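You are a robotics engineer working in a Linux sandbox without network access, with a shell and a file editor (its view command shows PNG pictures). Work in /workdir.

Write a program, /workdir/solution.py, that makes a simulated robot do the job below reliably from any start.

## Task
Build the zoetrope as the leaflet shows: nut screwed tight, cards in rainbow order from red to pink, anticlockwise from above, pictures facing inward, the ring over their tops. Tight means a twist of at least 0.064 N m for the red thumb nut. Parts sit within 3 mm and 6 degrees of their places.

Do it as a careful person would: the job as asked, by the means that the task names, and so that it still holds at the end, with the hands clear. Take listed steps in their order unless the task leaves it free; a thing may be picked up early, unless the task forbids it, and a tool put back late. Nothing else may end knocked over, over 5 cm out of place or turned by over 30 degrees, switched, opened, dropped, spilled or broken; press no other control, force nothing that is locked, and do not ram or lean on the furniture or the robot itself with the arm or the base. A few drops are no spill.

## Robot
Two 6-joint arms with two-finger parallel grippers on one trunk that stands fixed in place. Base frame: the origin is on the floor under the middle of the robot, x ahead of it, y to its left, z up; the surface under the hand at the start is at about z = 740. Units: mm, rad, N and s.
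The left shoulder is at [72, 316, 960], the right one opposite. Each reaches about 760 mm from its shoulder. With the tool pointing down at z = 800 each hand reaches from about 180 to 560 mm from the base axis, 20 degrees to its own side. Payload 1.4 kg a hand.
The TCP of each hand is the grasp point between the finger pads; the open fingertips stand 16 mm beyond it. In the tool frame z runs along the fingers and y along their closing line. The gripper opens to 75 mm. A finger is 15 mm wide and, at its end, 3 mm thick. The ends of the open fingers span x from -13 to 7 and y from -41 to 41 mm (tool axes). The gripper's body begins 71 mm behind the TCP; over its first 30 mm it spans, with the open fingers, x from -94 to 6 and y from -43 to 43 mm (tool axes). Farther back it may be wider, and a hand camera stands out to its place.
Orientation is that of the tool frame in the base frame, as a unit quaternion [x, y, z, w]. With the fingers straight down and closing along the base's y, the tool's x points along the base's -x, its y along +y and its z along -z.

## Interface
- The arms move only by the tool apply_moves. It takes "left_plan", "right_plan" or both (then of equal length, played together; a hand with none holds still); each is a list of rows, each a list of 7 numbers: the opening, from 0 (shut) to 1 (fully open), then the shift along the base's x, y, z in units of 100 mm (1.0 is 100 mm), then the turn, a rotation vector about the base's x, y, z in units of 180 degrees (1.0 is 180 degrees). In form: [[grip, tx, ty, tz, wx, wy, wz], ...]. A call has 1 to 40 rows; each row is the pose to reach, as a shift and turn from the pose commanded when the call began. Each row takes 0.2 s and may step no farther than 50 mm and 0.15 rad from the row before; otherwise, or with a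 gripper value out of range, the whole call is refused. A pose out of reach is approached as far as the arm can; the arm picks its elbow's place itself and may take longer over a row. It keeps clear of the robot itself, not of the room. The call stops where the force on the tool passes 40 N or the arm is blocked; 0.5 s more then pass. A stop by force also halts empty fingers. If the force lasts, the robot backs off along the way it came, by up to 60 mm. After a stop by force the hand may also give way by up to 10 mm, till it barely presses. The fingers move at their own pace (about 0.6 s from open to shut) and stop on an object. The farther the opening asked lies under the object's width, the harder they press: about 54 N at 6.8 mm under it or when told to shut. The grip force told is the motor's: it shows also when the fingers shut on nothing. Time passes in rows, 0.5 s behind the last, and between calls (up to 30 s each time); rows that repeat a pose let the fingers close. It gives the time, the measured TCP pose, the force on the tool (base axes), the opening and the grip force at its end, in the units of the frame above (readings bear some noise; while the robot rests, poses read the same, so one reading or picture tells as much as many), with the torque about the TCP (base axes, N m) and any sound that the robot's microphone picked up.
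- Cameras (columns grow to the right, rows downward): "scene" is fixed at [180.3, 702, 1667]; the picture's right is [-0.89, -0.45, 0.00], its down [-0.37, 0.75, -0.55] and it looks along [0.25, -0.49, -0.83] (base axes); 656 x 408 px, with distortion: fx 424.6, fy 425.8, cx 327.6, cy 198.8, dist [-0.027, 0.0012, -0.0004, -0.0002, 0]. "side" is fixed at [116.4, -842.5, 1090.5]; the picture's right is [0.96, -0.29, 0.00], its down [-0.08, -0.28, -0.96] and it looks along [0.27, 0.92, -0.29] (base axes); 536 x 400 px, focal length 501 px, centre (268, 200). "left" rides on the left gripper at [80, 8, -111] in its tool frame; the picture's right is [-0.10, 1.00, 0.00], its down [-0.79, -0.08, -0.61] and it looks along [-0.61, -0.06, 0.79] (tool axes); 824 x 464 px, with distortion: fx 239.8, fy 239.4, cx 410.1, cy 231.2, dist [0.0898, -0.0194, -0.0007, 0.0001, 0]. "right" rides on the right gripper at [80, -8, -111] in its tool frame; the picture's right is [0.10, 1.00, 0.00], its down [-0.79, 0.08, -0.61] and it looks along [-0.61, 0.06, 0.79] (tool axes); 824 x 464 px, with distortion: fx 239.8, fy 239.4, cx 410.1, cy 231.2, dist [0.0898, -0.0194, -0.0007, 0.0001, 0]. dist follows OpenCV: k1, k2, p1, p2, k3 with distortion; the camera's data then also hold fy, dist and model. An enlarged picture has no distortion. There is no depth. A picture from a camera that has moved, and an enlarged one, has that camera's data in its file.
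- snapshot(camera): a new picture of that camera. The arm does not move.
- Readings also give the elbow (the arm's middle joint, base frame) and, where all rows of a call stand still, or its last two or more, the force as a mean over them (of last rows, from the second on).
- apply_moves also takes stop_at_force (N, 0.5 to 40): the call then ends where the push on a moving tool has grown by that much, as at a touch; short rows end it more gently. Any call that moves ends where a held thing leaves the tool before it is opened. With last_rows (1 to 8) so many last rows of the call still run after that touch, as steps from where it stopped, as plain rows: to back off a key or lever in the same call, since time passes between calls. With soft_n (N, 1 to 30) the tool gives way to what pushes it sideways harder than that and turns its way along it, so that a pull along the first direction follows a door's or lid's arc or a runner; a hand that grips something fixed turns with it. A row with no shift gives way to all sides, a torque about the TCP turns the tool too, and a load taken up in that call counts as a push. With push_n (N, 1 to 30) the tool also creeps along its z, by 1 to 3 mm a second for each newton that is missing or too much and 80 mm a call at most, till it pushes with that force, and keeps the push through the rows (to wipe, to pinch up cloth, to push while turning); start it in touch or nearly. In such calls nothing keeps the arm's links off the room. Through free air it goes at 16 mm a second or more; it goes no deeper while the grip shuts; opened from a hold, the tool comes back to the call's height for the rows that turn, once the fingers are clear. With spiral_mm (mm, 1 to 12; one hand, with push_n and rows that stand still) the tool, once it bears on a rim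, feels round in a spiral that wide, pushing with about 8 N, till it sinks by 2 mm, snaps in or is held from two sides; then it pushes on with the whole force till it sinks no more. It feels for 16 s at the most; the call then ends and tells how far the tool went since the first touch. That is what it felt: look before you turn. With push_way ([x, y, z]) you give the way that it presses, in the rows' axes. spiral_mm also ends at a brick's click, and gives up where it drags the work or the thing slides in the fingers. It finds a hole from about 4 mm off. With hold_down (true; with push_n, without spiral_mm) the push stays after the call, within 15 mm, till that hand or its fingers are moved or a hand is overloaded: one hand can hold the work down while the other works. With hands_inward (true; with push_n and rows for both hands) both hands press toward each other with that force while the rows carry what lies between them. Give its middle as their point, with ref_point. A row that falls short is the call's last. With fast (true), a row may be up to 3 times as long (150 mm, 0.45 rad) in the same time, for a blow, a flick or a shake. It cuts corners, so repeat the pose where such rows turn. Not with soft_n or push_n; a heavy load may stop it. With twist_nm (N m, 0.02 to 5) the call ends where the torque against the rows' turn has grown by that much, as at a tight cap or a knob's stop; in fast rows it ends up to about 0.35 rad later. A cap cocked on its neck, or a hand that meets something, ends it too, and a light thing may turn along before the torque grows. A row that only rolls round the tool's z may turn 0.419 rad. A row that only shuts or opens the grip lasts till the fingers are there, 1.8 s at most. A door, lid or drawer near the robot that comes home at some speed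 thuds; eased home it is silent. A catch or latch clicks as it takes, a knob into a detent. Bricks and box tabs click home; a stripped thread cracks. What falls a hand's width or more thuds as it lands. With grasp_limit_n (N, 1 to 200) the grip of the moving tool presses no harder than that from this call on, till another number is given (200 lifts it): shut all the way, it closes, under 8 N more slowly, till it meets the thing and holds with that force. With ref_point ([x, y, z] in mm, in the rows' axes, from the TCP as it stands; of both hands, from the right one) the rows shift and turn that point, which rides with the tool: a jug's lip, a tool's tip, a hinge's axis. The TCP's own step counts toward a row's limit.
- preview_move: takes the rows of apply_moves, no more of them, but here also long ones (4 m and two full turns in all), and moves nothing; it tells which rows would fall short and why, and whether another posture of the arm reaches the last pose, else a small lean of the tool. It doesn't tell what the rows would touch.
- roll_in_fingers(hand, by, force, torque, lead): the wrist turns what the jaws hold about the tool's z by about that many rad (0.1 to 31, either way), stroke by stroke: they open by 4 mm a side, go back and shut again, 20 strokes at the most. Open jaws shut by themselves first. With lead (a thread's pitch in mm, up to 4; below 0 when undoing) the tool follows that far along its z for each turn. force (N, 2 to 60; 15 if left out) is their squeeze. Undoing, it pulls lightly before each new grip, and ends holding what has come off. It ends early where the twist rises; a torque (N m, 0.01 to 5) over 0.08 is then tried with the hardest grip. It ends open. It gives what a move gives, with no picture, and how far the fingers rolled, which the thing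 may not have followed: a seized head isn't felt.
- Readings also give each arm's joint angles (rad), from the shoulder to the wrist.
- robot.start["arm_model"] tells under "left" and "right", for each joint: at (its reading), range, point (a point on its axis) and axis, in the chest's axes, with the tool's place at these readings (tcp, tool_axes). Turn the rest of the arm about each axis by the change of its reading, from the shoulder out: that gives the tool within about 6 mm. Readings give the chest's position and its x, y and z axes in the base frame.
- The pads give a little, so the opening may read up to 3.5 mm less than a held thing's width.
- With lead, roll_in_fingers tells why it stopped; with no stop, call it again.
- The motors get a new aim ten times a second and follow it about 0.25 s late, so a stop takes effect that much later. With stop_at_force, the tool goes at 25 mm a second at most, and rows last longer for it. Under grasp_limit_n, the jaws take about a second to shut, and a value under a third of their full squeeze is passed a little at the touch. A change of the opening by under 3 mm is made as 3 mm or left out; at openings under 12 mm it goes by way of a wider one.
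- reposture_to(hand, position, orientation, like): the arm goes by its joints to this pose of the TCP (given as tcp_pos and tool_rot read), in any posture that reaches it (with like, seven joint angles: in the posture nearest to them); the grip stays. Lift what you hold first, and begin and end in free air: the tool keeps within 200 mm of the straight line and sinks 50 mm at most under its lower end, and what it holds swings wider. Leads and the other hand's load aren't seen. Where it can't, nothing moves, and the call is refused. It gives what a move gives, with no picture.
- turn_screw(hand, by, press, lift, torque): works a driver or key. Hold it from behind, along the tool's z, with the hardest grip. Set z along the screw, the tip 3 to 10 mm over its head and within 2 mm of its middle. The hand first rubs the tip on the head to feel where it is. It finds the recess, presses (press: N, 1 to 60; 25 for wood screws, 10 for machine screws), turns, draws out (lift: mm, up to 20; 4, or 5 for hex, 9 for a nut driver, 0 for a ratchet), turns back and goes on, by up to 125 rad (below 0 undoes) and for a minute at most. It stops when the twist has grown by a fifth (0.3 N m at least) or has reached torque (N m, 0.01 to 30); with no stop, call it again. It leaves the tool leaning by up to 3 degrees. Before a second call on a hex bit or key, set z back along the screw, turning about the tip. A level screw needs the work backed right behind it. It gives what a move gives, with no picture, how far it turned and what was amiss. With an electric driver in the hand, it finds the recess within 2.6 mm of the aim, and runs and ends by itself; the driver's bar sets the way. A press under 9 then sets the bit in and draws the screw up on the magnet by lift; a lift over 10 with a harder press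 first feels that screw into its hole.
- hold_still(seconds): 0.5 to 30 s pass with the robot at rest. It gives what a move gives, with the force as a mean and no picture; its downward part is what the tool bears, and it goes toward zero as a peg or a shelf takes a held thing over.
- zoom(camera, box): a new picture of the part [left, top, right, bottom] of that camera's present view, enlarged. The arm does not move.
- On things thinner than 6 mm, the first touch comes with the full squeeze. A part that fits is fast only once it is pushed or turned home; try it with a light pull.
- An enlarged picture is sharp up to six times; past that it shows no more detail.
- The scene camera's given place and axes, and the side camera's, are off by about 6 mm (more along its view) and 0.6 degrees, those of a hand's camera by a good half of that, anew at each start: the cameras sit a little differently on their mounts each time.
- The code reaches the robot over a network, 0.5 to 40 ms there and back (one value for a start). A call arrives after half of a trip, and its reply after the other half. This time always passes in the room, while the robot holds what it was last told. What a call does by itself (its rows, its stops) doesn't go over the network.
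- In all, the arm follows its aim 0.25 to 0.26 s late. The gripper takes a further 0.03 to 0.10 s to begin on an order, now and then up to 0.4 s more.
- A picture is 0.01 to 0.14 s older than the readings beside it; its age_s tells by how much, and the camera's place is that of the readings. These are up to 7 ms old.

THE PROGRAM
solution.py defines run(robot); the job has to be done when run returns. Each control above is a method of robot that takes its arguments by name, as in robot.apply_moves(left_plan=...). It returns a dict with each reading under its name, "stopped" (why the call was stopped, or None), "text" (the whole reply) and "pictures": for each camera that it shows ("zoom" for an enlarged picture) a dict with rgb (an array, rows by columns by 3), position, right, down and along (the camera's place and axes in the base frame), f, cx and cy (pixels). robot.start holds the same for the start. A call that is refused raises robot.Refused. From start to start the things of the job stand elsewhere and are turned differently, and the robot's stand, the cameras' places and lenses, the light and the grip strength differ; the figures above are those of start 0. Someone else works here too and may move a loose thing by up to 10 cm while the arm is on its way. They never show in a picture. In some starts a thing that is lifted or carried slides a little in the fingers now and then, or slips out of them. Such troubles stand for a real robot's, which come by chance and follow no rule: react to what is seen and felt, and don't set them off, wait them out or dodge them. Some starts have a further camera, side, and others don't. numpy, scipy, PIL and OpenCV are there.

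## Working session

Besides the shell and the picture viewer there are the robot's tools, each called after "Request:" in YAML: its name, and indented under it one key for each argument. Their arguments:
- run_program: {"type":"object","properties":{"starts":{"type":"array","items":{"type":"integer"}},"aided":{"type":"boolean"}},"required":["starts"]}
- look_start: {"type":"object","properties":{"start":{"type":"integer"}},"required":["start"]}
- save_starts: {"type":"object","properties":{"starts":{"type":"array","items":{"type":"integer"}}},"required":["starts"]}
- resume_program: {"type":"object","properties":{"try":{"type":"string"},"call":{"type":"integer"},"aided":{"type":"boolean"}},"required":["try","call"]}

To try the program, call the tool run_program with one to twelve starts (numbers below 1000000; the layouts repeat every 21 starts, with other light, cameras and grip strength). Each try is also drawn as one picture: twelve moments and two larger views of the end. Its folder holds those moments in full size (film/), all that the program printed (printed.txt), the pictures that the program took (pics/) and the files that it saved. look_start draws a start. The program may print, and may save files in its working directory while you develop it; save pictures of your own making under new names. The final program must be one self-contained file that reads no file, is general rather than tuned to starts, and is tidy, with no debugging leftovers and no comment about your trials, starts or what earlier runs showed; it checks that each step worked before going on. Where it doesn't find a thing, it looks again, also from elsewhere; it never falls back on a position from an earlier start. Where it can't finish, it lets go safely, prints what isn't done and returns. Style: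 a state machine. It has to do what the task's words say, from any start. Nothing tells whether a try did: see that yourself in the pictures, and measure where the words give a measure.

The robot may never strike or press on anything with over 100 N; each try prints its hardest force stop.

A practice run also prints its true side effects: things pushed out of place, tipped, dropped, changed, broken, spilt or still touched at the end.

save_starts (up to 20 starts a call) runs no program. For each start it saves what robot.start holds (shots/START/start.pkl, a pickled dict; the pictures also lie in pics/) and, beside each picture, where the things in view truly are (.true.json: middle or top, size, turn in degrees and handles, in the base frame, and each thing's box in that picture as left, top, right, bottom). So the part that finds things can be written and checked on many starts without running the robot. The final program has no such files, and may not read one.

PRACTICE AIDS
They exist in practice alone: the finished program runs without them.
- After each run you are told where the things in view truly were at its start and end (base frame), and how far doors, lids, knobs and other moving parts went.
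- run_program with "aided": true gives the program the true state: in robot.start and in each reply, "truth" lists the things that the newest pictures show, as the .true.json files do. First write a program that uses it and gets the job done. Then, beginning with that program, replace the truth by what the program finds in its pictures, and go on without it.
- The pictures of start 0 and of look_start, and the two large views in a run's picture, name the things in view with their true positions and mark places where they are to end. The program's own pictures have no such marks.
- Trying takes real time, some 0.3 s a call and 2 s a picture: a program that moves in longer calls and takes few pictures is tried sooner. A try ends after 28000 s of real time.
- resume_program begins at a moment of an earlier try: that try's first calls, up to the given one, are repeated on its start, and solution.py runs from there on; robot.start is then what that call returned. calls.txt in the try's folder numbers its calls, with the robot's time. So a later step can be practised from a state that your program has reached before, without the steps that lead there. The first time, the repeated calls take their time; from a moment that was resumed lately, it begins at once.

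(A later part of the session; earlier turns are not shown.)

```bash
cd /workdir && cat src/50_bench.py
```

```text
# ---------------------------------------------------------------- moving and looking among the things

# Views of the survey: bearing from the arm's base toward its own side, radius, height, tilt, roll.
SURVEY = {
    "left": [(28, 360, 1000, 5, 0), (12, 450, 930, 0, -90), (0, 450, 950, 10, 0), (0, 330, 1000, 0, 0),
             (-30, 400, 925, 0, 85), (-28, 450, 950, 10, 20), (-38, 330, 990, 0, 0), (-48, 430, 930, 0, -40),
             (-22, 440, 925, 0, -80)],
    "right": [(5, 330, 1000, 0, 0), (-5, 440, 925, 0, 85), (-12, 450, 950, 10, 0), (-32, 330, 990, 0, 0),
              (-42, 470, 950, 15, -10), (-48, 430, 930, 0, -40), (-22, 440, 925, 0, -80)],
}
WELL_SEEN = 0.5
# How loosely a card stands across its plane and within it (see fit_card).
IN_RACK, IN_SLOT = ((4, 0.04, 0.025), (4, 2.5, 0.008)), ((0.5, 0.03, 0.01), (0.5, 4, 0.005))
# At this height over the table, a hand or its load clears whatever may have been put in its way.
CRUISING_HEIGHT = SPINDLE_TIP + 10


class Bench:
    """The things on the table, ways for the hands among them, and looks at them."""

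    def __init__(self, arms):
        self.arms, self.things, self.unseen, self.room = arms, [], [], None

    def named(self, name):
        return [thing for thing in self.things if thing.name == name]

    def nearest_arms(self, point):
        return sorted(self.arms, key=lambda arm: arm.distance(point))

    def holder(self, thing):
        return next((arm for arm in self.arms if arm.load in thing.group), None)

    def obstacles(self, skip=()):
        return np.vstack([np.zeros((1, 3))] + [thing.surface for thing in self.things
                                               if thing not in skip and not self.holder(thing)])

    def places(self, room, every=5):
        """Places on the table, every so many cells, that have this much of it all round them."""
        return GRID[::every, ::every][self.room[::every, ::every] > room] - 8 * UP

    # -- ways

    @staticmethod
    def gap(solids, pose, obstacles):
        """Least distance of solids that ride on a pose from the obstacles."""
        near = carry(inverse(pose), obstacles[np.linalg.norm(obstacles - pose[:3, 3], axis=1) < 280])
        return min(solid.distance(near).min(initial=100.0) for solid in solids)

    @staticmethod
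    def headroom(solids, pose):
        return min(carry(pose, solid.corners)[:, 2].min() for solid in solids) - TABLE

    def travel(self, arm, goal, grip=None):
        """Takes the hand and its load to a pose by the lowest way that is clear."""
        end = arm.solve(goal)
        if end is None:
            raise Trouble(f"the {arm.name} arm cannot reach its next pose")
        self.park(self.arms[1 - self.arms.index(arm)])
        solids, obstacles = list(hand_solids(round(max(arm.opening, grip or 0)))), self.obstacles()
        if arm.load:
            solids += [Hull(carry(arm.hold, solid.corners)) for solid in arm.load.kind.solids]

        def room(pose):
            return min(self.gap(solids, pose, obstacles), self.headroom(solids, pose) - 12)

        def slack(stations):
            poses = [arm.tool(joints) for joints in arm.through(stations, 14)]
            return min((room(pose) - min(18, *(gap + 0.15 * apart(pose[:3, 3], at) for at, gap in ends))
                        for pose in poses), default=0)

        ends, ways = [(pose[:3, 3], room(pose) - 2) for pose in (arm.aimed, goal)], []
        far = apart(arm.aimed[:3, 3], goal[:3, 3]) > 60
        heights = [pose[2, 3] + far * max(0, CRUISING_HEIGHT - self.headroom(solids, pose)) for pose in (arm.aimed, goal)]
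        for lift in (0, 25, 50, 80, 110, 140, 180, 220):
            stations = [arm.above(joints, max(height, min(heights) + lift))
                        for joints, height in zip((arm.aim, end), heights)] + [end]
            ways.append((slack(stations), stations))
            if ways[-1][0] >= 0:
                break
        least, stations = max(ways, key=lambda way: way[0])
        if least < -8:
            raise Trouble(f"the {arm.name} hand has no clear way")
        arm.parked, arm.way_out = False, None
        if far and self.headroom(solids, goal) < 60:
            arm.go_through(stations[:2], grip)
            self.glance(arm, goal[:3, 3])
            stations = stations[2:]
        arm.go_through(stations, grip)

    def park(self, arm):
        if not arm.parked:
            arm.go_through([arm.above(arm.aim, 990), arm.within_reach(arm.polar(arm.side * 45 * DEG, 300, 990))])
            arm.parked, arm.way_out = True, None

    def view(self, arm, bearing, radius, z, tilt=0.0, roll=0.0):
        """A picture from high up."""
        self.travel(arm, arm.tool(arm.within_reach(arm.polar(bearing, radius, z, tilt, roll))), FULL_OPENING)
        return arm.snapshot()

    # -- the survey

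    def survey(self, aside):
        """Calibrates the arms and finds the table and all things on it, with the views turned by an angle."""
        pictures = []
        for arm in self.arms:
            for bearing, radius, z, tilt, roll in SURVEY[arm.name]:
                pictures.append(self.view(arm, arm.side * bearing * DEG + aside, radius, z, tilt * DEG,
                                          arm.side * roll * DEG))
                if len(pictures) % 3 == 1 and not arm.camera_shift.any():
                    calibrate_fingers(arm, arm.close_up(carry(arm.pose, box_corners((-20, 8), (-62, 62), (-45, 28)))))
        for picture in pictures:
            picture.locate()
        self.things = calibrate(self.arms, pictures)
        missing = [name for name, count in {**ROUND_PARTS, "rack": 2}.items() if len(self.named(name)) < count]
        if missing:
            raise Trouble("not found: " + ", ".join(missing))
        room = table_room(pictures, self.things)
        for rack in self.named("rack"):
            arm = self.nearest_arms(rack.place)[0]
            pictures.append(self.view(arm, arm.bearing(rack.place) + aside, arm.distance(rack.place) - 70, 930, 12 * DEG))
            for along in RACK_SLOTS:
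                self.things.append(Thing("card", np.eye(4)))
                self.things[-1].join(rack, frame((along, 0, RACK_FLOOR)))
        name_cards(self.named("card"), pictures, self.things)
        self.room = room

    # -- looks

    def close_up(self, arm, thing, border=14.0):
        """An enlarged picture of a thing, without what the others hide."""
        if arm.load:
            arm.load.move_to(arm.pose @ arm.hold)
        middle = thing.surface.mean(0)
        spokes = thing.surface - middle
        spokes *= 1 + border / np.linalg.norm(spokes, axis=1, keepdims=True)
        return arm.close_up(middle + spokes).screened_by(self.things, thing)

    def look(self, arm, thing, reach=8.0):
        """Corrects the pose of a thing, and of all that it stands with. Tells whether it was there."""
        picture = self.close_up(arm, thing, reach + 6)
        spread = (reach, reach, 2.0, 0.005, 0.005, 0.03 if thing.name == "rack" else 1e-4)
        fit = Fit(picture, thing.resting, thing.kind.outlines, spread, reach)
        if thing.name == "turntable" and len(thing.group) > 1 and fit.share > 0.3:
            fit = self.fit_slots(picture, thing, fit)
        if fit.share > WELL_SEEN:
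            thing.move_to(fit.pose)
        return fit.share > WELL_SEEN

    @staticmethod
    def fit_slots(picture, turntable, rim):
        """Refines the fit of the mounted turntable on its empty slots."""
        cards = [thing for thing in turntable.group if thing.colour]
        empty = [index for index in range(8)
                 if all(apart(carry(turntable.pose @ slot_pose(index), UP), card.place) > 20 for card in cards)]
        if not empty:
            return rim
        middles = np.vstack([carry(slot_pose(index), np.outer(np.linspace(-22, 22, 12), (1, 0, 0))) for index in empty])

        def brightness(yaw):
            colours, shown = picture.colours(carry(rim.pose @ upright(0, 0, 0, yaw), middles))
            return colours[shown].mean() if shown.sum() > 2 else np.inf

        for widest in (5, 22) if cards else (22,):
            guess = rim.pose @ upright(0, 0, 0, min(np.linspace(-widest, widest, 45) * DEG, key=brightness))
            slots = Fit(picture, guess, slot_outlines(empty), (1.5, 1.5, 1.5, 0.008, 0.008, 0.03), 2)
            if slots.share > WELL_SEEN:
                return slots
        return rim

    def standing_card(self, arm, card, across, within):
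        """The pose in which a card is seen to stand, leaning either way in its slot, or None."""
        picture = self.close_up(arm, card)
        for tip in (0, RACK_PLAY, -RACK_PLAY):
            pose, share = fit_card(picture, card, level(card.pose) @ tipped(7 * UP, tip), across, within, 7 * UP)
            if share > WELL_SEEN:
                return pose
        return None

    def look_at_load(self, arm):
        """Measures how the load sits in the fingers."""
        thing, picture = arm.load, self.close_up(arm, arm.load, 10.0)
        guess, pivot = picture.tool @ arm.hold, (thing.kind.floor + 6) * UP
        if thing.colour:
            pose, share = fit_card(picture, thing, guess, (0.4, 0.01, 0.003), (3, 3, 0.05), pivot)
        else:
            fit = Fit(picture, guess, thing.kind.outlines, (3, 3, 3, 0.02, 0.05, 1e-4), 5, 0.005, pivot=pivot)
            pose, share = fit.pose, fit.share
        if share < WELL_SEEN:
            raise Trouble(f"the {thing.label} does not sit well in the fingers")
        arm.hold = inverse(picture.tool) @ pose

    # -- things that are not where they were

    def glance(self, arm, place):
        """Makes sure that no part has come to lie near a place unseen."""
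        chart = Chart(arm.snapshot())
        for name in ROUND_PARTS:
            loose = [thing for thing in self.named(name) if thing is thing.group[0] and not self.holder(thing)]
            for spot, _ in chart.find(KINDS[name], 0.55) if loose else ():
                if apart(spot, place) < 220 and all(apart(spot, thing.place) > 18 + thing.kind.outer / 5
                                                    for thing in self.named(name)):
                    thing = min(loose, key=lambda thing: apart(thing.place, spot))
                    before = thing.place
                    if self.found_at(arm, thing, upright(*spot[:2])) and apart(before, thing.place) > 10:
                        raise Trouble(f"the {thing.label} has been moved")

    def found_at(self, arm, thing, pose):
        before = thing.pose
        thing.move_to(pose)
        if self.look(arm, thing, 12.0):
            return True
        thing.move_to(before)
        return False

    def find_in(self, picture, thing):
        """Seeks a thing in a wide picture. Tells whether it was found."""
        height, yaw = thing.resting[2, 3], heading(thing.pose[:3, 0])
        chart = Chart(picture, height - TABLE)
        if thing.name == "rack":
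            guesses = [upright(*rack.place, yaw + wrap(heading(rack.pose[:3, 0]) - yaw, math.pi))
                       for rack in find_racks([chart], self.named("stand")[0])]
        else:
            guesses = [upright(*place[:2], height, yaw)
                       for place, _ in chart.find(thing.kind, 0.2) + chart.find(thing.kind, 0.3, False)]
        twins = [other for other in self.named(thing.name) if other is not thing]
        return any(self.found_at(picture.arm, thing, guess)
                   for guess in [thing.resting] + sorted(guesses, key=lambda pose: apart(pose[:3, 3], thing.place))
                   if all(apart(guess[:3, 3], twin.place) > 20 or twin in thing.group for twin in twins))

    def free_arm(self, point):
        return next(arm for arm in self.nearest_arms(point) if not arm.load)

    def find_again(self, thing):
        """Looks for a thing from ever other places."""
        arm = self.free_arm(thing.place)
        for bearing, short, z in ((0, 90, 960), (14, 140, 980), (-14, 140, 980), (0, 0, 960), (35, 90, 980),
                                  (-35, 90, 980)):
            radius = np.clip(arm.distance(thing.place) - short, 230, 500)
            if self.find_in(self.view(arm, arm.bearing(thing.place) + bearing * DEG, radius, z, 12 * DEG), thing):
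                return
        raise Trouble(f"the {thing.label} is not to be seen")

    def confirm(self, arm, thing):
        """Looks at a thing. If it is not there, it is noted as unseen and the step is given up."""
        if not self.look(arm, thing):
            self.unseen.append(thing)
            raise Trouble(f"the {thing.label} is not where it was")
```

```bash
cd /workdir && cat src/55_hands.py src/58_workshop.py
```

```text
# ---------------------------------------------------------------- taking, setting down and dragging

ALL_TILTS = (0, 10, 20, 30, 38, 44, 52, 60)
SWIVELS = (0, 20, -20, 40, -40, 60, -60, 80, -80, 100, -100)
CARD_LEANS = (0, 6, 11, 16, 21, 26, 31, 36)
# Radius and height of the far edge by which a part is dragged, the part's weight, and the table's friction.
DRAG_EDGES = {"collar": (10.4, 11.7, 0.4), "nut": (13.0, 13.5, 0.2), "turntable": (15.6, 39.6, 3.5)}
FRICTION = 0.35


def pinch(point, facing, tilt):
    """The tool pose whose pads close on an upright line, with the fingertips down at a point of it."""
    rotation = tool_axes(facing, tilt)
    middle = rotation @ (PAD_X, 0, TIP - 6)
    lowest = (box_corners((-7.1, 5.5), (0,), (TIP,)) @ rotation.T)[:, 2].min()
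    return frame(point - np.array([middle[0], middle[1], lowest]), rotation)


def pinches(arm, thing, pose, tilts):
    """Tool poses that take a thing standing at a pose, the plainest first."""
    point, bearing = carry(pose, thing.kind.floor * UP), arm.bearing(pose[:3, 3])
    if thing.colour:
        return [pinch(point, heading(pose[:3, 0]) + back, tilt * DEG) for tilt in tilts for back in (0, math.pi)]
    options = [(bearing + swivel * DEG, tilt * DEG) for tilt, swivel in
               sorted(itertools.product(tilts, SWIVELS), key=lambda option: option[0] + abs(option[1]) / 5)]
    if thing.name == "ring":
        return [pinch(carry(upright(*point, facing), (-5.5, side * 69, 0)), facing, tilt)
                for facing, tilt in options for side in (-1, 1)]
    return [pinch(point, facing, tilt) for facing, tilt in options]


def backed(tool, thing):
    """A tool pose round a thing, drawn back along the fingers until they are well over it."""
    return tool @ frame(-max(28.0, thing.kind.height - thing.kind.floor + 16) / -tool[2, 2] * UP)


def span(thing):
    """The opening with which the fingers go round a thing."""
    return thing.kind.width + 18


def grips(arm, thing):
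    return max(1.2, thing.kind.width - 5) < arm.opening < thing.kind.width + 3


class Grasp:
    """A way for an arm to take a thing. `hold` is the thing's pose in the tool.

    A card that is too far for an upright hand is first tipped toward the arm by `lean`.
    Beyond the play in its slot, the rack rocks with it and settles as the card comes out.
    """

    def __init__(self, arm, thing, hold, lean=0.0):
        self.arm, self.thing, self.hold, self.lean = arm, thing, hold, lean
        self.opening = span(thing) + 24 * math.tan(lean)

    def stations(self, pose):
        """The tool's poses over a thing that stands at a pose, round it, shut on it, and lifted with it."""
        toward, play = np.sign(carry(inverse(pose), self.arm.base)[1]), min(self.lean, RACK_PLAY)
        held = (level(pose) @ tipped((0, toward * RACK_SIZE[1] / 2, -RACK_FLOOR), toward * (play - self.lean))
                @ tipped(7 * UP, -toward * play))
        shut, middle = held @ inverse(self.hold), (self.thing.kind.floor + 10) * UP
        round_it = shifted(shut, carry(pose, middle) - carry(held, middle))
        return backed(round_it, self.thing), round_it, shut, shifted(shut, 25 * held[:3, 2])


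class Hands(Bench):
    """What the hands do with the things."""

    # -- choosing

    def workable(self, arm, poses, opening, obstacles):
        """Whether the hand reaches these poses and is clear of everything. An empty hand plans with more to spare."""
        reach, roll, headroom, gap = (2, 1 * DEG, -3, 1) if arm.load else (9, 6 * DEG, 2, 5)
        solids, joints = hand_solids(round(opening)), None
        if any(self.headroom(solids, pose) < headroom for pose in poses):
            return False
        for pose in poses:
            outward = (pose[:3, 3] - arm.base) * (1, 1, 0) / arm.distance(pose[:3, 3])
            joints = arm.solve(shifted(pose, reach * outward), joints)
            if joints is None or abs(joints[5]) > arm.limits[5, 1] - roll:
                return False
        return all(self.gap(solids, pose, obstacles) > gap for pose in poses)

    def grasps(self, arm, thing, pose, tilts, obstacles, leans=(0,)):
        """The workable ways to take a thing that stands at a pose, each with the least lean that it needs."""
        if arm.distance(pose[:3, 3]) < 740 + thing.kind.inner:
            for tool in pinches(arm, thing, pose, tilts):
                for lean in leans:
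                    grasp = Grasp(arm, thing, inverse(tool) @ pose, lean * DEG)
                    if self.workable(arm, grasp.stations(pose), grasp.opening, obstacles):
                        yield grasp
                        break

    def setting(self, arm, thing, hold, place, lift, obstacles):
        """A pose at a place in which the arm can set a thing down from a height, or None."""
        facing = heading(-inverse(hold)[:3, 0])
        for swivel in SWIVELS:
            pose = upright(*place, arm.bearing(place) + swivel * DEG - facing)
            tool = pose @ inverse(hold)
            if self.workable(arm, (raised(tool, lift), tool), span(thing), obstacles):
                return pose
        return None

    def distinct_grasps(self, arms, thing, pose, tilts, obstacles):
        """Of the grasps that hold a round thing alike, the plainest."""
        for arm in arms:
            known = []
            for grasp in self.grasps(arm, thing, pose, tilts, obstacles):
                key = np.r_[grasp.hold[:3, 2], grasp.hold[1, 3] / 100]
                if all(np.linalg.norm(key - other) > 0.05 for other in known):
                    known.append(key)
                    yield grasp

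    def reaching(self, grasps, place, lift, obstacles):
        """The first of the grasps with which the thing can be set down at a place, or None."""
        return next((grasp for grasp in grasps
                     if self.setting(grasp.arm, grasp.thing, grasp.hold, place, lift, obstacles) is not None), None)

    @staticmethod
    def elbow_room(thing, place, obstacles):
        """How far a round thing at a place is from the obstacles."""
        return np.linalg.norm(obstacles[:, :2] - place[:2], axis=1).min() - thing.kind.outer

    # -- taking and setting down

    def close_on(self, grasp, squeeze=200):
        """Goes to a thing, looks at it and shuts the fingers on it. Returns the pose that would lift it."""
        arm, thing, pose = grasp.arm, grasp.thing, grasp.thing.pose
        self.travel(arm, grasp.stations(pose)[0], grasp.opening + 8)
        if thing.colour:
            pose = self.standing_card(arm, thing, *IN_RACK)
            if pose is None:
                self.unseen += [base for base in thing.group if base.name in ("rack", "turntable")]
                raise Trouble(f"the {thing.label} is not where it was")
        else:
            self.confirm(arm, thing)
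            pose = thing.pose
        arm.way_out, round_it, shut, lifted = grasp.stations(pose)
        arm.grip = grasp.opening
        arm.steer(arm.way_out)
        arm.steer(round_it)
        if arm.held_up > 6:
            raise Trouble(f"the fingers came down on something at the {thing.label}")
        arm.settle(round_it)
        if math.dist(round_it[:3, 3], shut[:3, 3]) > 1:
            arm.steer(shut, 4.0)
            arm.set_grip(0, grasp_limit_n=15)
        arm.set_grip(0, grasp_limit_n=squeeze)
        self.check_width(arm, thing)
        return lifted

    @staticmethod
    def check_width(arm, thing):
        if not grips(arm, thing):
            raise Trouble(f"the {thing.label} is not between the fingers")

    def pick(self, grasp):
        arm, thing = grasp.arm, grasp.thing
        arm.way_out = self.close_on(grasp)
        thing.leave()
        arm.load, arm.hold = thing, grasp.hold
        if not thing.colour:
            arm.hold = inverse(arm.pose) @ upright(*thing.place, heading(-arm.pose[:3, 0]))
            arm.hold[1, 3] = grasp.hold[1, 3]
        arm.steer(arm.way_out, 4.0)
        self.check_width(arm, thing)
        self.look_at_load(arm)

    @staticmethod
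    def release(arm):
        """Opens the fingers and draws them back."""
        thing, arm.load = arm.load, None
        thing.move_to(level(arm.pose @ arm.hold))
        arm.way_out = backed(arm.pose, thing)
        arm.set_grip(span(thing) - 4)
        arm.back_out()

    def put(self, arm, place):
        """Sets the load down on the table."""
        thing = arm.load
        pose = self.setting(arm, thing, arm.hold, place, 20, self.obstacles())
        if pose is None:
            raise Trouble(f"the {thing.label} cannot be set down")
        self.travel(arm, raised(pose, 20) @ inverse(arm.hold))
        with contextlib.suppress(Trouble):
            self.look_at_load(arm)
        arm.way_out = arm.aimed
        arm.steer(raised(pose, -2) @ inverse(arm.hold), 5.0)
        self.release(arm)
        thing.move_to(thing.resting)
        if not thing.colour:
            self.confirm(arm, thing)

    # -- dragging

    def hook(self, arm, thing, shift, obstacles):
        """The tool's pose, from the thing's place, for dragging it with a finger's back on its far edge, or None."""
        radius, height, _ = DRAG_EDGES[thing.name]
        edge = thing.resting[:3, 3] - radius * shift / np.linalg.norm(shift) + height * UP
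        shares = np.linspace(0, 1, 2 + int(np.linalg.norm(shift) / 15))
        if all(self.elbow_room(thing, thing.place + share * shift, obstacles) > 6 for share in shares[1:]):
            for tilt, roll in itertools.product((50, 55, 60), (90, -90)):
                rotation = tool_axes(heading(-shift), tilt * DEG, roll * DEG)
                tool = frame(edge - rotation @ (-3.5, -4.4 * np.sign(rotation[2, 1]), TIP - 9), rotation)
                poses = [shifted(tool, share * shift) for share in shares]
                if self.workable(arm, poses + [raised(poses[0], 22), raised(poses[-1], 22)], 4, obstacles):
                    return shifted(tool, -thing.resting[:3, 3])
        return None

    def drag(self, arm, thing, hook, shift):
        """Draws a thing over the table toward the arm."""
        self.travel(arm, raised(shifted(hook, thing.place), 22), 0)
        self.confirm(arm, thing)
        tool, arm.way_out = shifted(hook, thing.place), arm.aimed
        arm.steer(raised(tool, 3))
        arm.settle(raised(tool, 1.5))
        path = arm.following(shifted(tool, share * shift) for share in np.linspace(0, 1, 2 + int(np.linalg.norm(shift) / 4)))
        weight, ramp = DRAG_EDGES[thing.name][2], np.linspace(0.25, 1, 4)
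        press = 1.5 + 0.6 * weight
        force = FRICTION * (weight + press) * shift / np.linalg.norm(shift) - press * UP
        arm.way_out = raised(shifted(tool, shift), 22)
        arm.play([arm.pressing(path[0], share * force) for share in ramp] + [arm.pressing(j, force) for j in path]
                 + [arm.pressing(path[-1], share * force) for share in ramp[::-1]] + path[-1:])
        arm.back_out()
        thing.move_to(shifted(thing.pose, shift))
        if not self.look(arm, thing, 12.0):
            self.find_again(thing)
# ---------------------------------------------------------------- the stack, and bringing parts to it

# Heights over the table at which the parts come to rest on the spindle, in the order of their mounting.
SPINDLE_SEATS = (40.0, 52.0, 92.0, 104.5)
TURNTABLE_SEAT, UPPER_COLLAR_SEAT, NUT_SEAT = SPINDLE_SEATS[1:]
CARD_TOP = TURNTABLE_SEAT + DISC_TOP - SLOT_DEPTH + CARD_SIZE[2]
RING_SEAT = 128.7
MOUNTING_TILTS = {"collar": (0, 10, 20, 30), "turntable": (20, 30), "nut": (0,), "ring": (0, 10, 20, 30)}
CARD_TILTS = (0, 12, 24)
CARD_ORDER = ("blue", "teal", "green", "yellow", "purple", "pink", "red", "orange")
CARD_DIP = 8 * DEG
# How far from its base an arm can turn the nut.
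NUT_REACH = 445


def card_tool(mouth, hold, along, across, height, dip):
    """The tool pose that has a card's corner on the camera's side at a place in a slot, and lowest by `dip`."""
    corner = math.copysign(CARD_SIZE[0] / 2, hold[0, 0])
    place = (corner - math.copysign(1, corner) * along, across, height)
    return mouth @ frame(place, turn((0, math.copysign(dip, corner), 0))) @ frame((-corner, 0, 0)) @ inverse(hold)


class Workshop(Hands):
    """Knows what has been built, and gets each further part into a hand that can mount it."""

    site, first_slot = None, 0

    def part(self, name):
        return self.named(name)[0]

    @property
    def stack(self):
        return self.part("stand").group if self.room is not None else []

    @property
    def anchor(self):
        """The part of the stack that is best seen."""
        if not self.waiting_cards():
            return self.part("nut")
        return self.part("turntable" if self.part("turntable") in self.stack else "stand")

    def axis(self, height):
        """The point of the spindle at a height over the table."""
        return carry(self.part("stand").pose, height * UP)

    def loose(self, *names):
        """The parts of these kinds that are still to be mounted: one in hand first, then the nearest."""
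        return sorted((thing for thing in self.things if thing.name in names and thing not in self.stack),
                      key=lambda thing: (not self.holder(thing), apart(thing.place, self.axis(0))))

    def waiting_cards(self):
        return sorted(self.loose("card"), key=lambda card: CARD_ORDER.index(card.colour))

    def look_at_stack(self, arm):
        self.confirm(arm, self.anchor)

    # -- the round parts

    def choose_site(self):
        """A place for the stand that both arms reach and that few things are near."""
        left, right = self.arms
        racks, parts = np.vstack([rack.surface for rack in self.named("rack")]), self.loose(*MOUNTING_TILTS)

        def cost(place):
            room = np.linalg.norm(racks[:, :2] - place[:2], axis=1).min()
            gaps = [apart(place, thing.place) - thing.kind.outer for thing in parts]
            return (3 * max(0, left.distance(place) - 420) + 50 * max(0, left.distance(place) - NUT_REACH + 10)
                    + 2 * max(0, right.distance(place) - 500) + 10 * max(0, 105 - room) + max(0, 150 - room)
                    + sum(60 * (gap < 80) + 25 * (gap < 120) for gap in gaps) + 0.2 * left.distance(place))

        self.site = min((place for place in self.places(70, 2) if 370 < place[0] < 530 and -40 < place[1] < 220), key=cost)

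    def outlook(self, thing):
        """Obstacles round a part at the time when it is mounted, those apart from the stack, and the stack's place."""
        stand, beside = self.part("stand"), self.obstacles([thing, *self.stack])
        middle = self.site if self.off_site() else stand.place
        shapes = [stand.kind.surface]
        if thing.name != "turntable" and not (len(self.stack) == 1 and thing is self.loose("collar")[0]):
            shapes.append(KINDS["turntable"].surface + TURNTABLE_SEAT * UP)
        if thing.name == "ring":
            shapes.append(lathe((72, 70), (72, CARD_TOP)))
        return np.vstack([beside, np.vstack(shapes) + middle]), beside, middle

    def off_site(self):
        """Whether the stand is away from its site and can still be carried there."""
        return len(self.stack) <= 2 and (self.site is None or apart(self.part("stand").place, self.site) > 12)

    def mounting(self, thing, pose):
        """A grasp that mounts a part which lies at a pose, or None."""
        around, beside, middle = self.outlook(thing)
        if self.elbow_room(thing, pose[:3, 3], around) < 10:
            return None
        seat, lift = (RING_SEAT, 29) if thing.name == "ring" else (UPPER_COLLAR_SEAT, 36)
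        arms = [arm for arm in self.nearest_arms(pose[:3, 3]) if thing.name != "nut" or arm.distance(middle) < NUT_REACH]
        grasps = self.distinct_grasps(arms, thing, pose, MOUNTING_TILTS[thing.name], around)
        return self.reaching(grasps, middle + seat * UP, lift, beside)

    def prepare(self, thing):
        """Brings a part to where it can be taken for mounting, and returns the grasp for that."""
        for _ in range(5):
            grasp = self.mounting(thing, thing.resting)
            if grasp:
                return grasp
            self.bring(thing)
        raise Trouble(f"the {thing.label} cannot be made ready")

    def fetch(self, thing):
        """Gets a part into a hand for mounting, and returns that arm."""
        self.set_aside(thing)
        if not self.holder(thing):
            self.pick(self.prepare(thing))
        return self.holder(thing)

    def takings(self, thing, pose):
        """All ways to take a part that lies at a pose."""
        return self.distinct_grasps(self.nearest_arms(pose[:3, 3]), thing, pose, ALL_TILTS, self.obstacles(thing.group))

    def free_places(self, thing, obstacles):
        """Places where a part can lie, the nearest first."""
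        return sorted((place for place in self.places(max(thing.kind.outer + 5, 35))
                       if self.elbow_room(thing, place, obstacles) > 25), key=lambda place: apart(place, thing.place))

    def bring(self, thing):
        """Carries a part to a place from which it can be mounted, else nearer to one."""
        grasps, around = list(self.takings(thing, thing.resting)), self.obstacles([thing])
        if not grasps:
            return self.draw_near(thing)
        places = [place for place in self.free_places(thing, np.vstack([around, self.outlook(thing)[0]]))
                  if apart(place, thing.place) > 15]

        def suits(place):
            outward = (place - self.nearest_arms(place)[0].base) * (0.03, 0.03, 0)
            return self.mounting(thing, frame(place + outward)) and self.mounting(thing, frame(place))

        def remoteness(place):
            return max(arm.distance(place) for arm in self.arms)

        halfway = sorted((place for place in places if remoteness(place) < remoteness(thing.place) - 30), key=remoteness)
        for place in itertools.chain(filter(suits, places), halfway):
            grasp = self.reaching(grasps, place, 20, around)
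            if grasp:
                self.pick(grasp)
                return self.put(grasp.arm, place)
        raise Trouble(f"there is no better place for the {thing.label}")

    def draw_near(self, thing):
        """Drags a part by the shortest way to where a hand can take it."""
        arm, around = self.nearest_arms(thing.place)[0], self.obstacles([thing])
        for length, aside in itertools.product(range(30, 150, 15) if thing.name in DRAG_EDGES else (), (0, 20, -20, 40, -40)):
            shift = turn((0, 0, arm.bearing(thing.place) + aside * DEG)) @ (-length, 0, 0)
            hook = self.hook(arm, thing, shift, around)
            if hook is not None and any(self.takings(thing, shifted(thing.resting, 0.7 * shift))):
                return self.drag(arm, thing, hook, shift)
        raise Trouble(f"the {thing.label} is out of reach")

    def set_aside(self, keep=None):
        """Sets down whatever a hand holds but `keep`, at the nearest free place."""
        for arm in self.arms:
            if arm.load and arm.load is not keep:
                around = self.obstacles()
                place = next((place for place in self.free_places(arm.load, around)
                              if self.setting(arm, arm.load, arm.hold, place, 20, around) is not None), None)
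                if place is None:
                    raise Trouble(f"there is no room to set the {arm.load.label} down")
                self.put(arm, place)

    # -- the cards

    def slot_of(self, card):
        """The mouth of the slot that a card belongs in, in the turntable's frame."""
        return slot_pose(self.first_slot + list(RAINBOW).index(card.colour))

    def mouth(self, card, spin=0.0):
        """The same in the room, with the turntable turned on by an angle."""
        return self.part("turntable").pose @ upright(0, 0, 0, spin) @ self.slot_of(card)

    def card_grasps(self, card):
        """The ways to take a card that rock its rack least."""
        leans = (0,) if card in self.stack else CARD_LEANS
        grasps = sorted(self.grasps(self.nearest_arms(card.place)[0], card, level(card.pose), CARD_TILTS,
                                    self.obstacles([card]), leans), key=lambda grasp: max(grasp.lean, RACK_PLAY))
        return [grasp for grasp in grasps if grasp.lean < max(RACK_PLAY, grasps[0].lean) + 6 * DEG]

    def serving(self, grasps, spin=0.0):
        """The first of the grasps that brings its card into its slot, or None."""
        beside = self.obstacles(self.stack)
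        for grasp in grasps:
            mouth = self.mouth(grasp.thing, spin)
            poses = [card_tool(mouth, grasp.hold, 2.5, across, 16, CARD_DIP) for across in (-25, 0)]
            home = card_tool(mouth, grasp.hold, 0, 0, -SLOT_DEPTH, 0)
            if self.workable(grasp.arm, poses + [home, home @ frame(-20 * UP)], 14, beside):
                return grasp
        return None

    def served_in_a_row(self, choices, spin):
        """How many of the next cards, each with its choice of grasps, go in with the turntable turned by an angle."""
        return len(list(itertools.takewhile(lambda grasps: self.serving(grasps, spin), choices)))
```

```bash
cd /workdir && cat src/60_job.py
```

```text
# ---------------------------------------------------------------- the job

STROKE = 104 * DEG
# Level offsets of further tries at a fit.
SEARCH = [(0, 0), (0, 0), (1.2, 0), (-1.2, 0), (0, 1.2), (0, -1.2), (2.2, 0), (-2.2, 0)]
TROUBLES_PER_PART = 8


class Job:
    """The state machine. Each state does one step, checks it and names the next state."""

    def __init__(self, robot):
        self.shop = Workshop([Arm(robot, "left"), Arm(robot, "right")])
        self.state, self.troubles = "survey", collections.Counter()
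        self.arm, self.let_go, self.rack_place = None, None, None
        self.tight, self.centred = False, False

    def run(self):
        while self.state != "done":
            try:
                self.state = getattr(self, self.state)()
            except Trouble as trouble:
                print(f"{self.state}: {trouble}")
                self.troubles[len(self.shop.stack)] += 1
                self.state = "recover" if self.setbacks < TROUBLES_PER_PART else "give_up"

    @property
    def setbacks(self):
        """How many steps have failed with the stack as it is now."""
        return self.troubles[len(self.shop.stack)]

    def due(self):
        """The state that the build has come to."""
        shop, count = self.shop, len(self.shop.stack)
        if not count:
            return "survey"
        if self.let_go:
            return "find_part"
        if shop.off_site() or shop.holder(shop.part("stand")):
            return "place_stand"
        if count < 5:
            return ("mount_collar", "mount_turntable", "mount_collar", "start_nut")[count - 1]
        if not self.tight:
            return "reach_nut"
        if shop.waiting_cards():
            return "take_card"
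        if shop.loose("ring"):
            return "fit_ring"
        return "finish" if self.centred else "lift_ring"

    # -- beginning, mishaps and end

    def survey(self):
        self.shop.survey((0, 7, -7, 4, -4, 10, -10, 2)[self.setbacks] * DEG)
        return "place_stand"

    def withdraw(self):
        """Notes what a hand has lost, and brings the hands out of touch."""
        for arm in self.shop.arms:
            if arm.load:
                arm.set_grip(0)
                arm.load.move_to(arm.pose @ arm.hold)
                if not grips(arm, arm.load):
                    self.let_go, arm.load = arm.load, None
            if arm.way_out is not None:
                if not arm.load:
                    arm.set_grip(max(arm.grip, arm.opening + 12))
                arm.back_out()
                arm.way_out = None

    def recover(self):
        """Looks for what was missed, and after a second setback at everything."""
        shop = self.shop
        self.withdraw()
        if self.setbacks == 2 and shop.stack and not self.let_go:
            shop.unseen += [thing for thing in [shop.anchor] + shop.loose(*MOUNTING_TILTS) if not shop.holder(thing)]
        while shop.unseen:
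            shop.find_again(shop.unseen.pop(0))
        return self.due()

    def find_part(self):
        """Looks for a part that has left the fingers: on its seat, in its rack, then on the table."""
        shop, thing = self.shop, self.let_go
        lost_at, self.arm = level(thing.pose, TABLE), shop.free_arm(shop.axis(0))
        if thing.name != "stand":
            shop.view(self.arm, self.arm.bearing(shop.axis(0)) + 4 * DEG * (-1) ** self.setbacks,
                      self.arm.distance(shop.axis(0)) - 40, 935, 5 * DEG)
        if thing.name == "stand" or not self.take_in(thing):
            if thing.colour:
                self.find_card(thing)
            else:
                thing.move_to(lost_at)
                shop.find_again(thing)
        self.let_go = None
        return self.due()

    def find_card(self, card):
        shop = self.shop
        card.pose = self.rack_place[0].pose @ self.rack_place[1]
        grasps = shop.card_grasps(card)
        if grasps:
            shop.travel(grasps[0].arm, grasps[0].stations(card.pose)[0], grasps[0].opening)
        if not grasps or shop.standing_card(grasps[0].arm, card, *IN_RACK) is None:
            raise Trouble(f"the {card.label} stands neither in its slot nor in its rack")
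        card.join(*self.rack_place)

    def check_part(self):
        if not self.take_in(self.let_go):
            raise Trouble(f"the {self.let_go.label} is not on its seat")
        self.let_go = None
        return self.due()

    def take_in(self, thing):
        """Adds a part to the stack if it is next in turn and is seen on its seat. Tells whether it was."""
        shop, count = self.shop, len(self.shop.stack)
        if thing.colour:
            return self.card_stands(thing)
        if thing.name == "ring":
            return not shop.waiting_cards() and self.ring_lies()
        if thing.name != ("collar", "turntable", "collar", "nut")[count - 1]:
            return False
        if thing.name != "turntable":
            shop.look_at_stack(self.arm)
        seat = SPINDLE_SEATS[count - 1]
        height = self.height_on_spindle(thing, seat + 7 * (thing.name == "nut"))
        if height is None or (abs(height - seat) > 4 and thing.name != "nut"):
            return False
        thing.join(shop.part("stand"), frame((height if thing.name == "nut" else seat) * UP))
        return True

    def height_on_spindle(self, thing, guess):
        """The height over the table at which a part is seen on the spindle, or None."""
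        thing.pose, slack = upright(*self.shop.axis(guess)), 0.3 + thing.kind.outer / 40
        fit = Fit(self.shop.close_up(self.arm, thing), thing.pose, thing.kind.outlines,
                  (slack, slack, 6, 0.002, 0.002, 1e-4), 5, 0.006)
        return guess + fit.step[2] if fit.share > 0.35 else None

    def give_up(self):
        print(f"Not done: the step '{self.due()}' and those after it.")
        for action in (self.withdraw, self.shop.set_aside, self.clear_hands):
            try:
                action()
            except Trouble as trouble:
                print(f"give_up: {trouble}")
        return "done"

    def clear_hands(self):
        for arm in self.shop.arms:
            self.shop.park(arm)

    def finish(self):
        self.clear_hands()
        print("The zoetrope is built.")
        return "done"

    # -- stand, collars and turntable

    def place_stand(self):
        """Carries the stand to a site that both hands reach."""
        shop, stand = self.shop, self.shop.part("stand")
        shop.set_aside(stand)
        if not shop.holder(stand):
            shop.choose_site()
            for thing in shop.loose(*MOUNTING_TILTS):
                for _ in range(3):
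                    if apart(thing.place, shop.site) < thing.kind.outer + stand.kind.outer + 16:
                        shop.bring(thing)
            if not shop.off_site():
                return self.due()
            grasp = shop.reaching(shop.takings(stand, stand.resting), shop.site, 20, shop.obstacles(shop.stack))
            if not grasp:
                raise Trouble("no hand can carry the stand")
            shop.pick(grasp)
        shop.put(shop.holder(stand), shop.site)
        if shop.off_site():
            raise Trouble("the stand is not at its site")
        return self.due()

    def mount_collar(self):
        return self.slide_on(self.shop.loose("collar")[0])

    def mount_turntable(self):
        """Parts that the turntable would hinder the hands from taking are moved before it goes on."""
        shop, turntable = self.shop, self.shop.part("turntable")
        if not shop.holder(turntable):
            shop.set_aside()
            for thing in shop.loose("collar", "nut", "ring"):
                if apart(thing.place, shop.axis(0)) < thing.kind.outer + 170:
                    shop.prepare(thing)
        return self.slide_on(turntable)

    def approach(self, thing, seat, height):
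        """Fetches a part and brings it over the spindle, turned so that the hand can take it down. Returns that turn."""
        shop = self.shop
        self.arm = arm = shop.fetch(thing)
        pose = shop.setting(arm, thing, arm.hold, shop.axis(seat), height - seat, shop.obstacles(shop.stack))
        if pose is None:
            shop.set_aside()
            raise Trouble(f"the {thing.label} does not reach its seat as it is held")
        shop.travel(arm, raised(pose, height - seat) @ inverse(arm.hold))
        return heading(pose[:3, 0])

    def hover(self, yaw, height, offset):
        """Centres the load over the spindle at a height, by looks at both."""
        shop, arm = self.shop, self.arm
        for _ in range(5):
            shop.look_at_load(arm)
            shop.look_at_stack(arm)
            pose = upright(*(shop.axis(height) + (*offset, 0)), yaw)
            miss = difference(arm.pose @ arm.hold, pose)
            if math.hypot(*miss[:2]) < 0.5 and abs(miss[2]) < 2:
                break
            arm.settle(pose @ inverse(arm.hold), 0.5)
        arm.way_out = raised(arm.aimed, 5)

    def slide_on(self, thing):
        """Puts a collar or the turntable on the spindle and lets it down to its seat."""
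        seat = SPINDLE_SEATS[len(self.shop.stack) - 1]
        yaw = self.approach(thing, seat, SPINDLE_TIP + 13)
        for offset in SEARCH:
            self.hover(yaw, SPINDLE_TIP + 5, offset)
            if self.let_down(seat + 3):
                return self.leave_load()
            self.arm.back_out(6.0)
        raise Trouble(f"the {thing.label} does not go onto the spindle")

    def let_down(self, height):
        """Lowers the load along the spindle in growing steps. Tells whether nothing held it up."""
        arm, free = self.arm, self.arm.held_up
        for step in (12, 6, 12, 25, 25, 25):
            rest = (arm.pose @ arm.hold)[2, 3] - self.shop.axis(height)[2]
            if rest > 1.5:
                arm.move_by(-min(step, rest) * UP, 4.0 if step < 20 else 8.0)
            if arm.held_up - free > 4.5:
                return rest - min(step, rest) + arm.held_up - free < 5
        return True

    def leave_load(self):
        self.let_go = self.arm.load
        self.shop.release(self.arm)
        return "check_part"

    # -- the nut

    def start_nut(self):
        """Presses the nut on the spindle's tip and turns it, until a light pull shows that the thread has taken."""
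        shop, nut = self.shop, self.shop.part("nut")
        self.arm = arm = shop.fetch(nut)
        yaw = arm.bearing(shop.axis(0)) - heading(-inverse(arm.hold)[:3, 0])
        shop.travel(arm, upright(*shop.axis(SPINDLE_TIP + 14), yaw + 60 * DEG) @ inverse(arm.hold))
        for offset in SEARCH:
            self.hover(yaw + 60 * DEG, SPINDLE_TIP + 3, offset)
            free = arm.held_up
            arm.move_by((shop.axis(SPINDLE_TIP - 7) - (arm.pose @ arm.hold)[:3, 3])[2] * UP, 2.5)
            arm.swivel(upright(*(arm.aimed @ arm.hold)[:3, 3], yaw), arm.hold, 60 * DEG, -STROKE, 0.11)
            arm.move_by(12 * UP, 3.0)
            if self.thread_holds(free):
                arm.move_by(-9 * UP, 3.0)
                arm.load = None
                nut.join(shop.part("stand"), frame((SPINDLE_TIP - 4) * UP))
                return "tighten_nut"
        raise Trouble("the nut does not take the thread")

    def thread_holds(self, free):
        """Whether the nut has stayed on the spindle as the hand rose, or has drawn the hand down."""
        shop, arm = self.shop, self.arm
        with contextlib.suppress(Trouble):
            shop.look_at_load(arm)
            shop.look_at_stack(arm)
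        seen = carry(inverse(shop.part("stand").pose), (arm.pose @ arm.hold)[:3, 3])
        return seen[2] < SPINDLE_TIP + 0.5 or arm.held_up - free < -4

    def nut_height(self):
        shop, nut = self.shop, self.shop.part("nut")
        shop.look_at_stack(self.arm)
        height = self.height_on_spindle(nut, nut.place[2] - shop.axis(0)[2])
        if height is None:
            raise Trouble("the nut is not seen on the spindle")
        nut.join(shop.part("stand"), frame(height * UP))
        return height

    def reach_nut(self):
        """Brings the open fingers round the nut on the spindle."""
        shop, nut = self.shop, self.shop.part("nut")
        self.arm = arm = shop.nearest_arms(nut.place)[0]
        shop.travel(arm, backed(pinch(nut.place + nut.kind.floor * UP, arm.bearing(nut.place), 0), nut), span(nut))
        self.nut_height()
        arm.way_out = arm.aimed
        arm.steer(pinch(nut.place + nut.kind.floor * UP, arm.bearing(nut.place), 0))
        return "tighten_nut"

    def stroke(self, angle):
        """Takes a new grip on the nut and turns it clockwise. Tells how much of the angle the twist cut off."""
        arm, nut = self.arm, self.shop.part("nut")
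        axis, hold = upright(*nut.place, arm.bearing(nut.place)), inverse(pinch(nut.kind.floor * UP, 0, 0))

        def roll(pose):
            return wrap(heading(-pose[:3, 0]) - arm.bearing(nut.place))

        arm.way_out = backed(arm.pose, nut)
        arm.set_grip(nut.kind.width + 10)
        arm.swivel(axis, hold, roll(arm.aimed), STROKE, 0.4, fast=True)
        arm.way_out = backed(arm.pose, nut)
        arm.set_grip(0, grasp_limit_n=15)
        self.shop.check_width(arm, nut)
        twist = {"twist_nm": 0.15} if angle > STROKE else {}
        stopped = arm.swivel(raised(axis, -3.5), hold, STROKE, STROKE - angle, 0.12, **twist)
        rest = roll(arm.pose) - (STROKE - angle)
        arm.way_out = backed(arm.pose, nut)
        arm.set_grip(nut.kind.width + 10)
        return rest if stopped else 0.0

    def tighten_nut(self):
        """Screws the nut down until, twice running, it resists or turns the whole stand, and then a little farther.

        Either sign takes twice the twist that the task asks for.
        """
        turntable, signs = self.shop.part("turntable"), 0
        for _ in range(24):
            yaw = heading(turntable.pose[:3, 0])
            rest = self.stroke(2 * STROKE)
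            seated = self.nut_height() < NUT_SEAT + 1.5
            followed = abs(wrap(yaw - heading(turntable.pose[:3, 0]), 45 * DEG)) > 4 * DEG
            signs = signs + 1 if seated and (followed or rest > (STROKE if signs else 0)) else 0
            if signs == 2:
                self.stroke(30 * DEG)
                self.tight = True
                self.shop.part("nut").join(self.shop.part("stand"), frame(NUT_SEAT * UP))
                self.arm.back_out()
                self.shop.look_at_stack(self.arm)
                return "take_card"
        raise Trouble("the nut does not come tight")

    # -- the cards

    def take_card(self):
        shop, cards = self.shop, self.shop.waiting_cards()
        if shop.holder(cards[0]):
            return "insert_card"
        if len(cards) == len(RAINBOW):
            choices, shop.first_slot = [shop.card_grasps(card) for card in cards], 0
            shop.first_slot = max(range(8), key=lambda index: shop.served_in_a_row(choices, index * math.pi / 4))
        grasps = shop.card_grasps(cards[0])
        if not grasps:
            raise Trouble(f"the {cards[0].label} is out of reach")
        grasp = shop.serving(grasps)
        if not grasp:
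            return "spin_turntable"
        rack = cards[0].group[0]
        self.rack_place = rack, inverse(rack.pose) @ cards[0].pose
        shop.pick(grasp)
        return "insert_card"

    def insert_card(self):
        """Brings the held card over its slot from outside, enters it and pushes it to the bottom."""
        shop, card = self.shop, self.shop.waiting_cards()[0]
        self.arm = arm = shop.holder(card)
        shop.travel(arm, card_tool(shop.mouth(card), arm.hold, 2.5, -25, 16, CARD_DIP))
        shop.look_at_load(arm)
        shop.look_at_stack(arm)
        for offset in (0, 0, 0.6, -0.6, 1.2, -1.2):
            arm.way_out = card_tool(shop.mouth(card), arm.hold, 2.5, 0, 12, CARD_DIP)
            arm.steer(arm.way_out, 6.0)
            self.aim_card(card, offset)
            if self.enter_slot(card):
                break
            arm.way_out = raised(arm.aimed, 24)
            arm.back_out(5.0)
            shop.look_at_load(arm)
        else:
            raise Trouble(f"the {card.label} does not go into its slot")
        arm.move(card_tool(shop.mouth(card), arm.hold, 0, 0, -SLOT_DEPTH - 5, 0), 3.0)
        if self.card_corners(card)[:, 2].max() > 4.5 - SLOT_DEPTH:
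            raise Trouble(f"the {card.label} does not go down in its slot")
        arm.move_by(4 * UP)
        return self.leave_load()

    def card_corners(self, card):
        """The lower corners of the held card in its slot's frame, that on the camera's side first."""
        near = math.copysign(CARD_SIZE[0] / 2, self.arm.hold[0, 0])
        return carry(inverse(self.shop.mouth(card)) @ self.arm.pose @ self.arm.hold, [(near, 0, 0), (-near, 0, 0)])

    def aim_card(self, card, offset):
        """Brings the card's lowest corner just over the slot, until a new look agrees."""
        shop, arm = self.shop, self.arm
        for _ in range(6):
            arm.steer(card_tool(shop.mouth(card), arm.hold, 2.5, offset, 3.5, CARD_DIP))
            shop.look_at_load(arm)
            shop.look_at_stack(arm)
            x, y, z = self.card_corners(card)[0]
            if abs(y - offset) < 0.35 and abs(CARD_SIZE[0] / 2 - abs(x) - 2.5) < 1.2 and abs(z - 3.5) < 1.5:
                break

    def enter_slot(self, card):
        """Dips the corner in, runs it against the slot's end, which gives way, and stands the card up there.

        Tells whether both corners are in.
        """
        shop, arm, turntable = self.shop, self.arm, self.shop.part("turntable")
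        way = math.copysign(DEG, arm.hold[0, 0])
        arm.move_by(-(self.card_corners(card)[0, 2] + 3.5) * UP, 2.0)
        steps = [(1.2, 0, -3.5, 8), (0, 0, -3.5, 8), (0, 1, -3.5, 8), (0, 1.5, -5, 6.3), (0, 2, -6.8, 4.5),
                 (0, 2.3, -8.4, 2.5), (0, 2.5, -10, 0.5)]
        arm.play(arm.following(card_tool(shop.mouth(card, spin * way), arm.hold, along, 0, height, dip * DEG)
                               for along, spin, height, dip in steps for _ in range(2)))
        turntable.move_to(turntable.pose @ upright(0, 0, 0, 2 * way))
        shop.look_at_stack(arm)
        corners = self.card_corners(card)
        return corners[:, 2].max() < -5.5 and abs(corners[0, 1]) < 2

    def card_stands(self, card):
        """Adds a card to the stack if it is seen at the bottom of its slot. Tells whether it was."""
        shop = self.shop
        shop.look_at_stack(self.arm)
        seat = shop.slot_of(card) @ frame(-SLOT_DEPTH * UP)
        card.pose = shop.part("turntable").pose @ seat
        seen = shop.standing_card(self.arm, card, *IN_SLOT)
        if seen is None or seen[2, 3] - card.place[2] > 3.5:
            return False
        card.join(shop.part("turntable"), seat)
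        return True

    def spin_turntable(self):
        """Turns the turntable by a standing card so that the next slots come within reach."""
        shop, turntable = self.shop, self.shop.part("turntable")
        choices, spins = [shop.card_grasps(card) for card in shop.waiting_cards()[:4]], np.arange(-180, 181, 15) * DEG
        counts = [shop.served_in_a_row(choices, spin) for spin in spins]
        ranks = sorted(((min(counts[max(0, i - 1):i + 2]) + counts[i], -abs(spin), spin)
                        for i, spin in enumerate(spins) if counts[i]), reverse=True)
        handles = [grasp for card in shop.stack if card.colour for grasp in shop.card_grasps(card)]
        for share, (_, _, spin), grasp in itertools.product((1, 0.5), ranks, handles):
            in_tool = grasp.hold @ inverse(grasp.thing.pose) @ turntable.pose
            arc = [turntable.pose @ upright(0, 0, 0, angle) @ inverse(in_tool) for angle in np.linspace(0, share * spin, 8)]
            if shop.workable(grasp.arm, arc + [backed(arc[-1], grasp.thing)], 14, shop.obstacles(shop.stack)):
                self.spin_by(grasp, share * spin)
                return "take_card"
        raise Trouble("no card can turn the turntable")

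    def spin_by(self, grasp, spin):
        shop, arm, card, turntable = self.shop, grasp.arm, grasp.thing, self.shop.part("turntable")
        shop.travel(arm, grasp.stations(card.pose)[0], grasp.opening)
        shop.look_at_stack(arm)
        shop.close_on(grasp, 20)
        axis, arm.way_out = level(turntable.pose), None
        try:
            arm.swivel(axis, inverse(arm.aimed) @ axis, 0, spin, 0.07)
        finally:
            done = heading((arm.pose @ grasp.hold)[:3, 0]) - heading(card.pose[:3, 0])
            turntable.move_to(turntable.pose @ upright(0, 0, 0, done))
            arm.way_out = backed(arm.pose, card)
        arm.set_grip(span(card) - 4)
        arm.back_out()
        shop.look_at_stack(arm)

    # -- the ring

    def fit_ring(self):
        """Lowers the ring until it rests with the cards' tops in its groove, and centres it there."""
        ring = self.shop.part("ring")
        yaw, arm = self.approach(ring, RING_SEAT, CARD_TOP + 18), self.arm
        for offset in SEARCH:
            self.hover(yaw, CARD_TOP + 5, offset)
            free = arm.held_up
            arm.move_by((RING_SEAT - CARD_TOP - 3) * UP, 3.0)
            if arm.held_up - free < 4:
                break
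            arm.back_out(6.0)
        else:
            raise Trouble("the ring does not go over the cards")
        for _ in range(4):
            miss = self.ring_miss()
            if miss is None or math.hypot(*miss[:2]) < 0.6:
                break
            arm.move_by(-miss * (1, 1, 0), 1.5)
        arm.move_by(-4 * UP, 2.0)
        return self.leave_load()

    def ring_miss(self):
        """How far the ring lies from its seat, or None. The nut's height is taken from the ring's, which is better seen."""
        shop, ring, nut = self.shop, self.shop.part("ring"), self.shop.part("nut")
        shop.look_at_stack(self.arm)
        picture = shop.close_up(self.arm, ring)
        fit = Fit(picture, ring.pose, ring_outlines, (4, 4, 4, 0.03, 0.03, 1e-4), 4)
        if fit.share < WELL_SEEN:
            return None
        ring.pose, height = fit.pose, fit.pose[2, 3] - shop.axis(RING_SEAT)[2]
        middle = Fit(picture.screened_by(shop.things, nut), raised(nut.pose, np.clip(height, -4, 4)), nut_outlines,
                     (4, 4, 1e-3, 1e-3, 1e-3, 1e-4), 4)
        return np.r_[ring.place[:2] - middle.pose[:2, 3], height]

    def ring_lies(self):
        """Adds the ring to the stack if it is seen on the cards, and notes whether it is centred. Tells whether it was seen."""
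        ring, stand = self.shop.part("ring"), self.shop.part("stand")
        ring.pose = upright(*self.shop.axis(RING_SEAT))
        miss = self.ring_miss()
        if miss is not None:
            self.centred = math.hypot(*miss[:2]) < 1.6 + 0.3 * self.troubles[len(stand.group) + 1] and abs(miss[2]) < 5
            self.centred &= lean(ring.pose) < 3 * DEG
            ring.join(stand, inverse(stand.pose) @ ring.pose)
        return miss is not None

    def lift_ring(self):
        """Takes the ring off again, as it does not lie evenly."""
        shop, ring = self.shop, self.shop.part("ring")
        self.troubles[len(shop.stack)] += 1
        grasp = next(shop.distinct_grasps(shop.nearest_arms(ring.place), ring, level(ring.pose), MOUNTING_TILTS["ring"],
                                          shop.obstacles(shop.stack)), None)
        if grasp is None or self.setbacks >= TROUBLES_PER_PART:
            raise Trouble("the ring does not lie evenly on the cards")
        shop.pick(grasp)
        return "fit_ring"


def run(robot):
    Job(robot).run()
```

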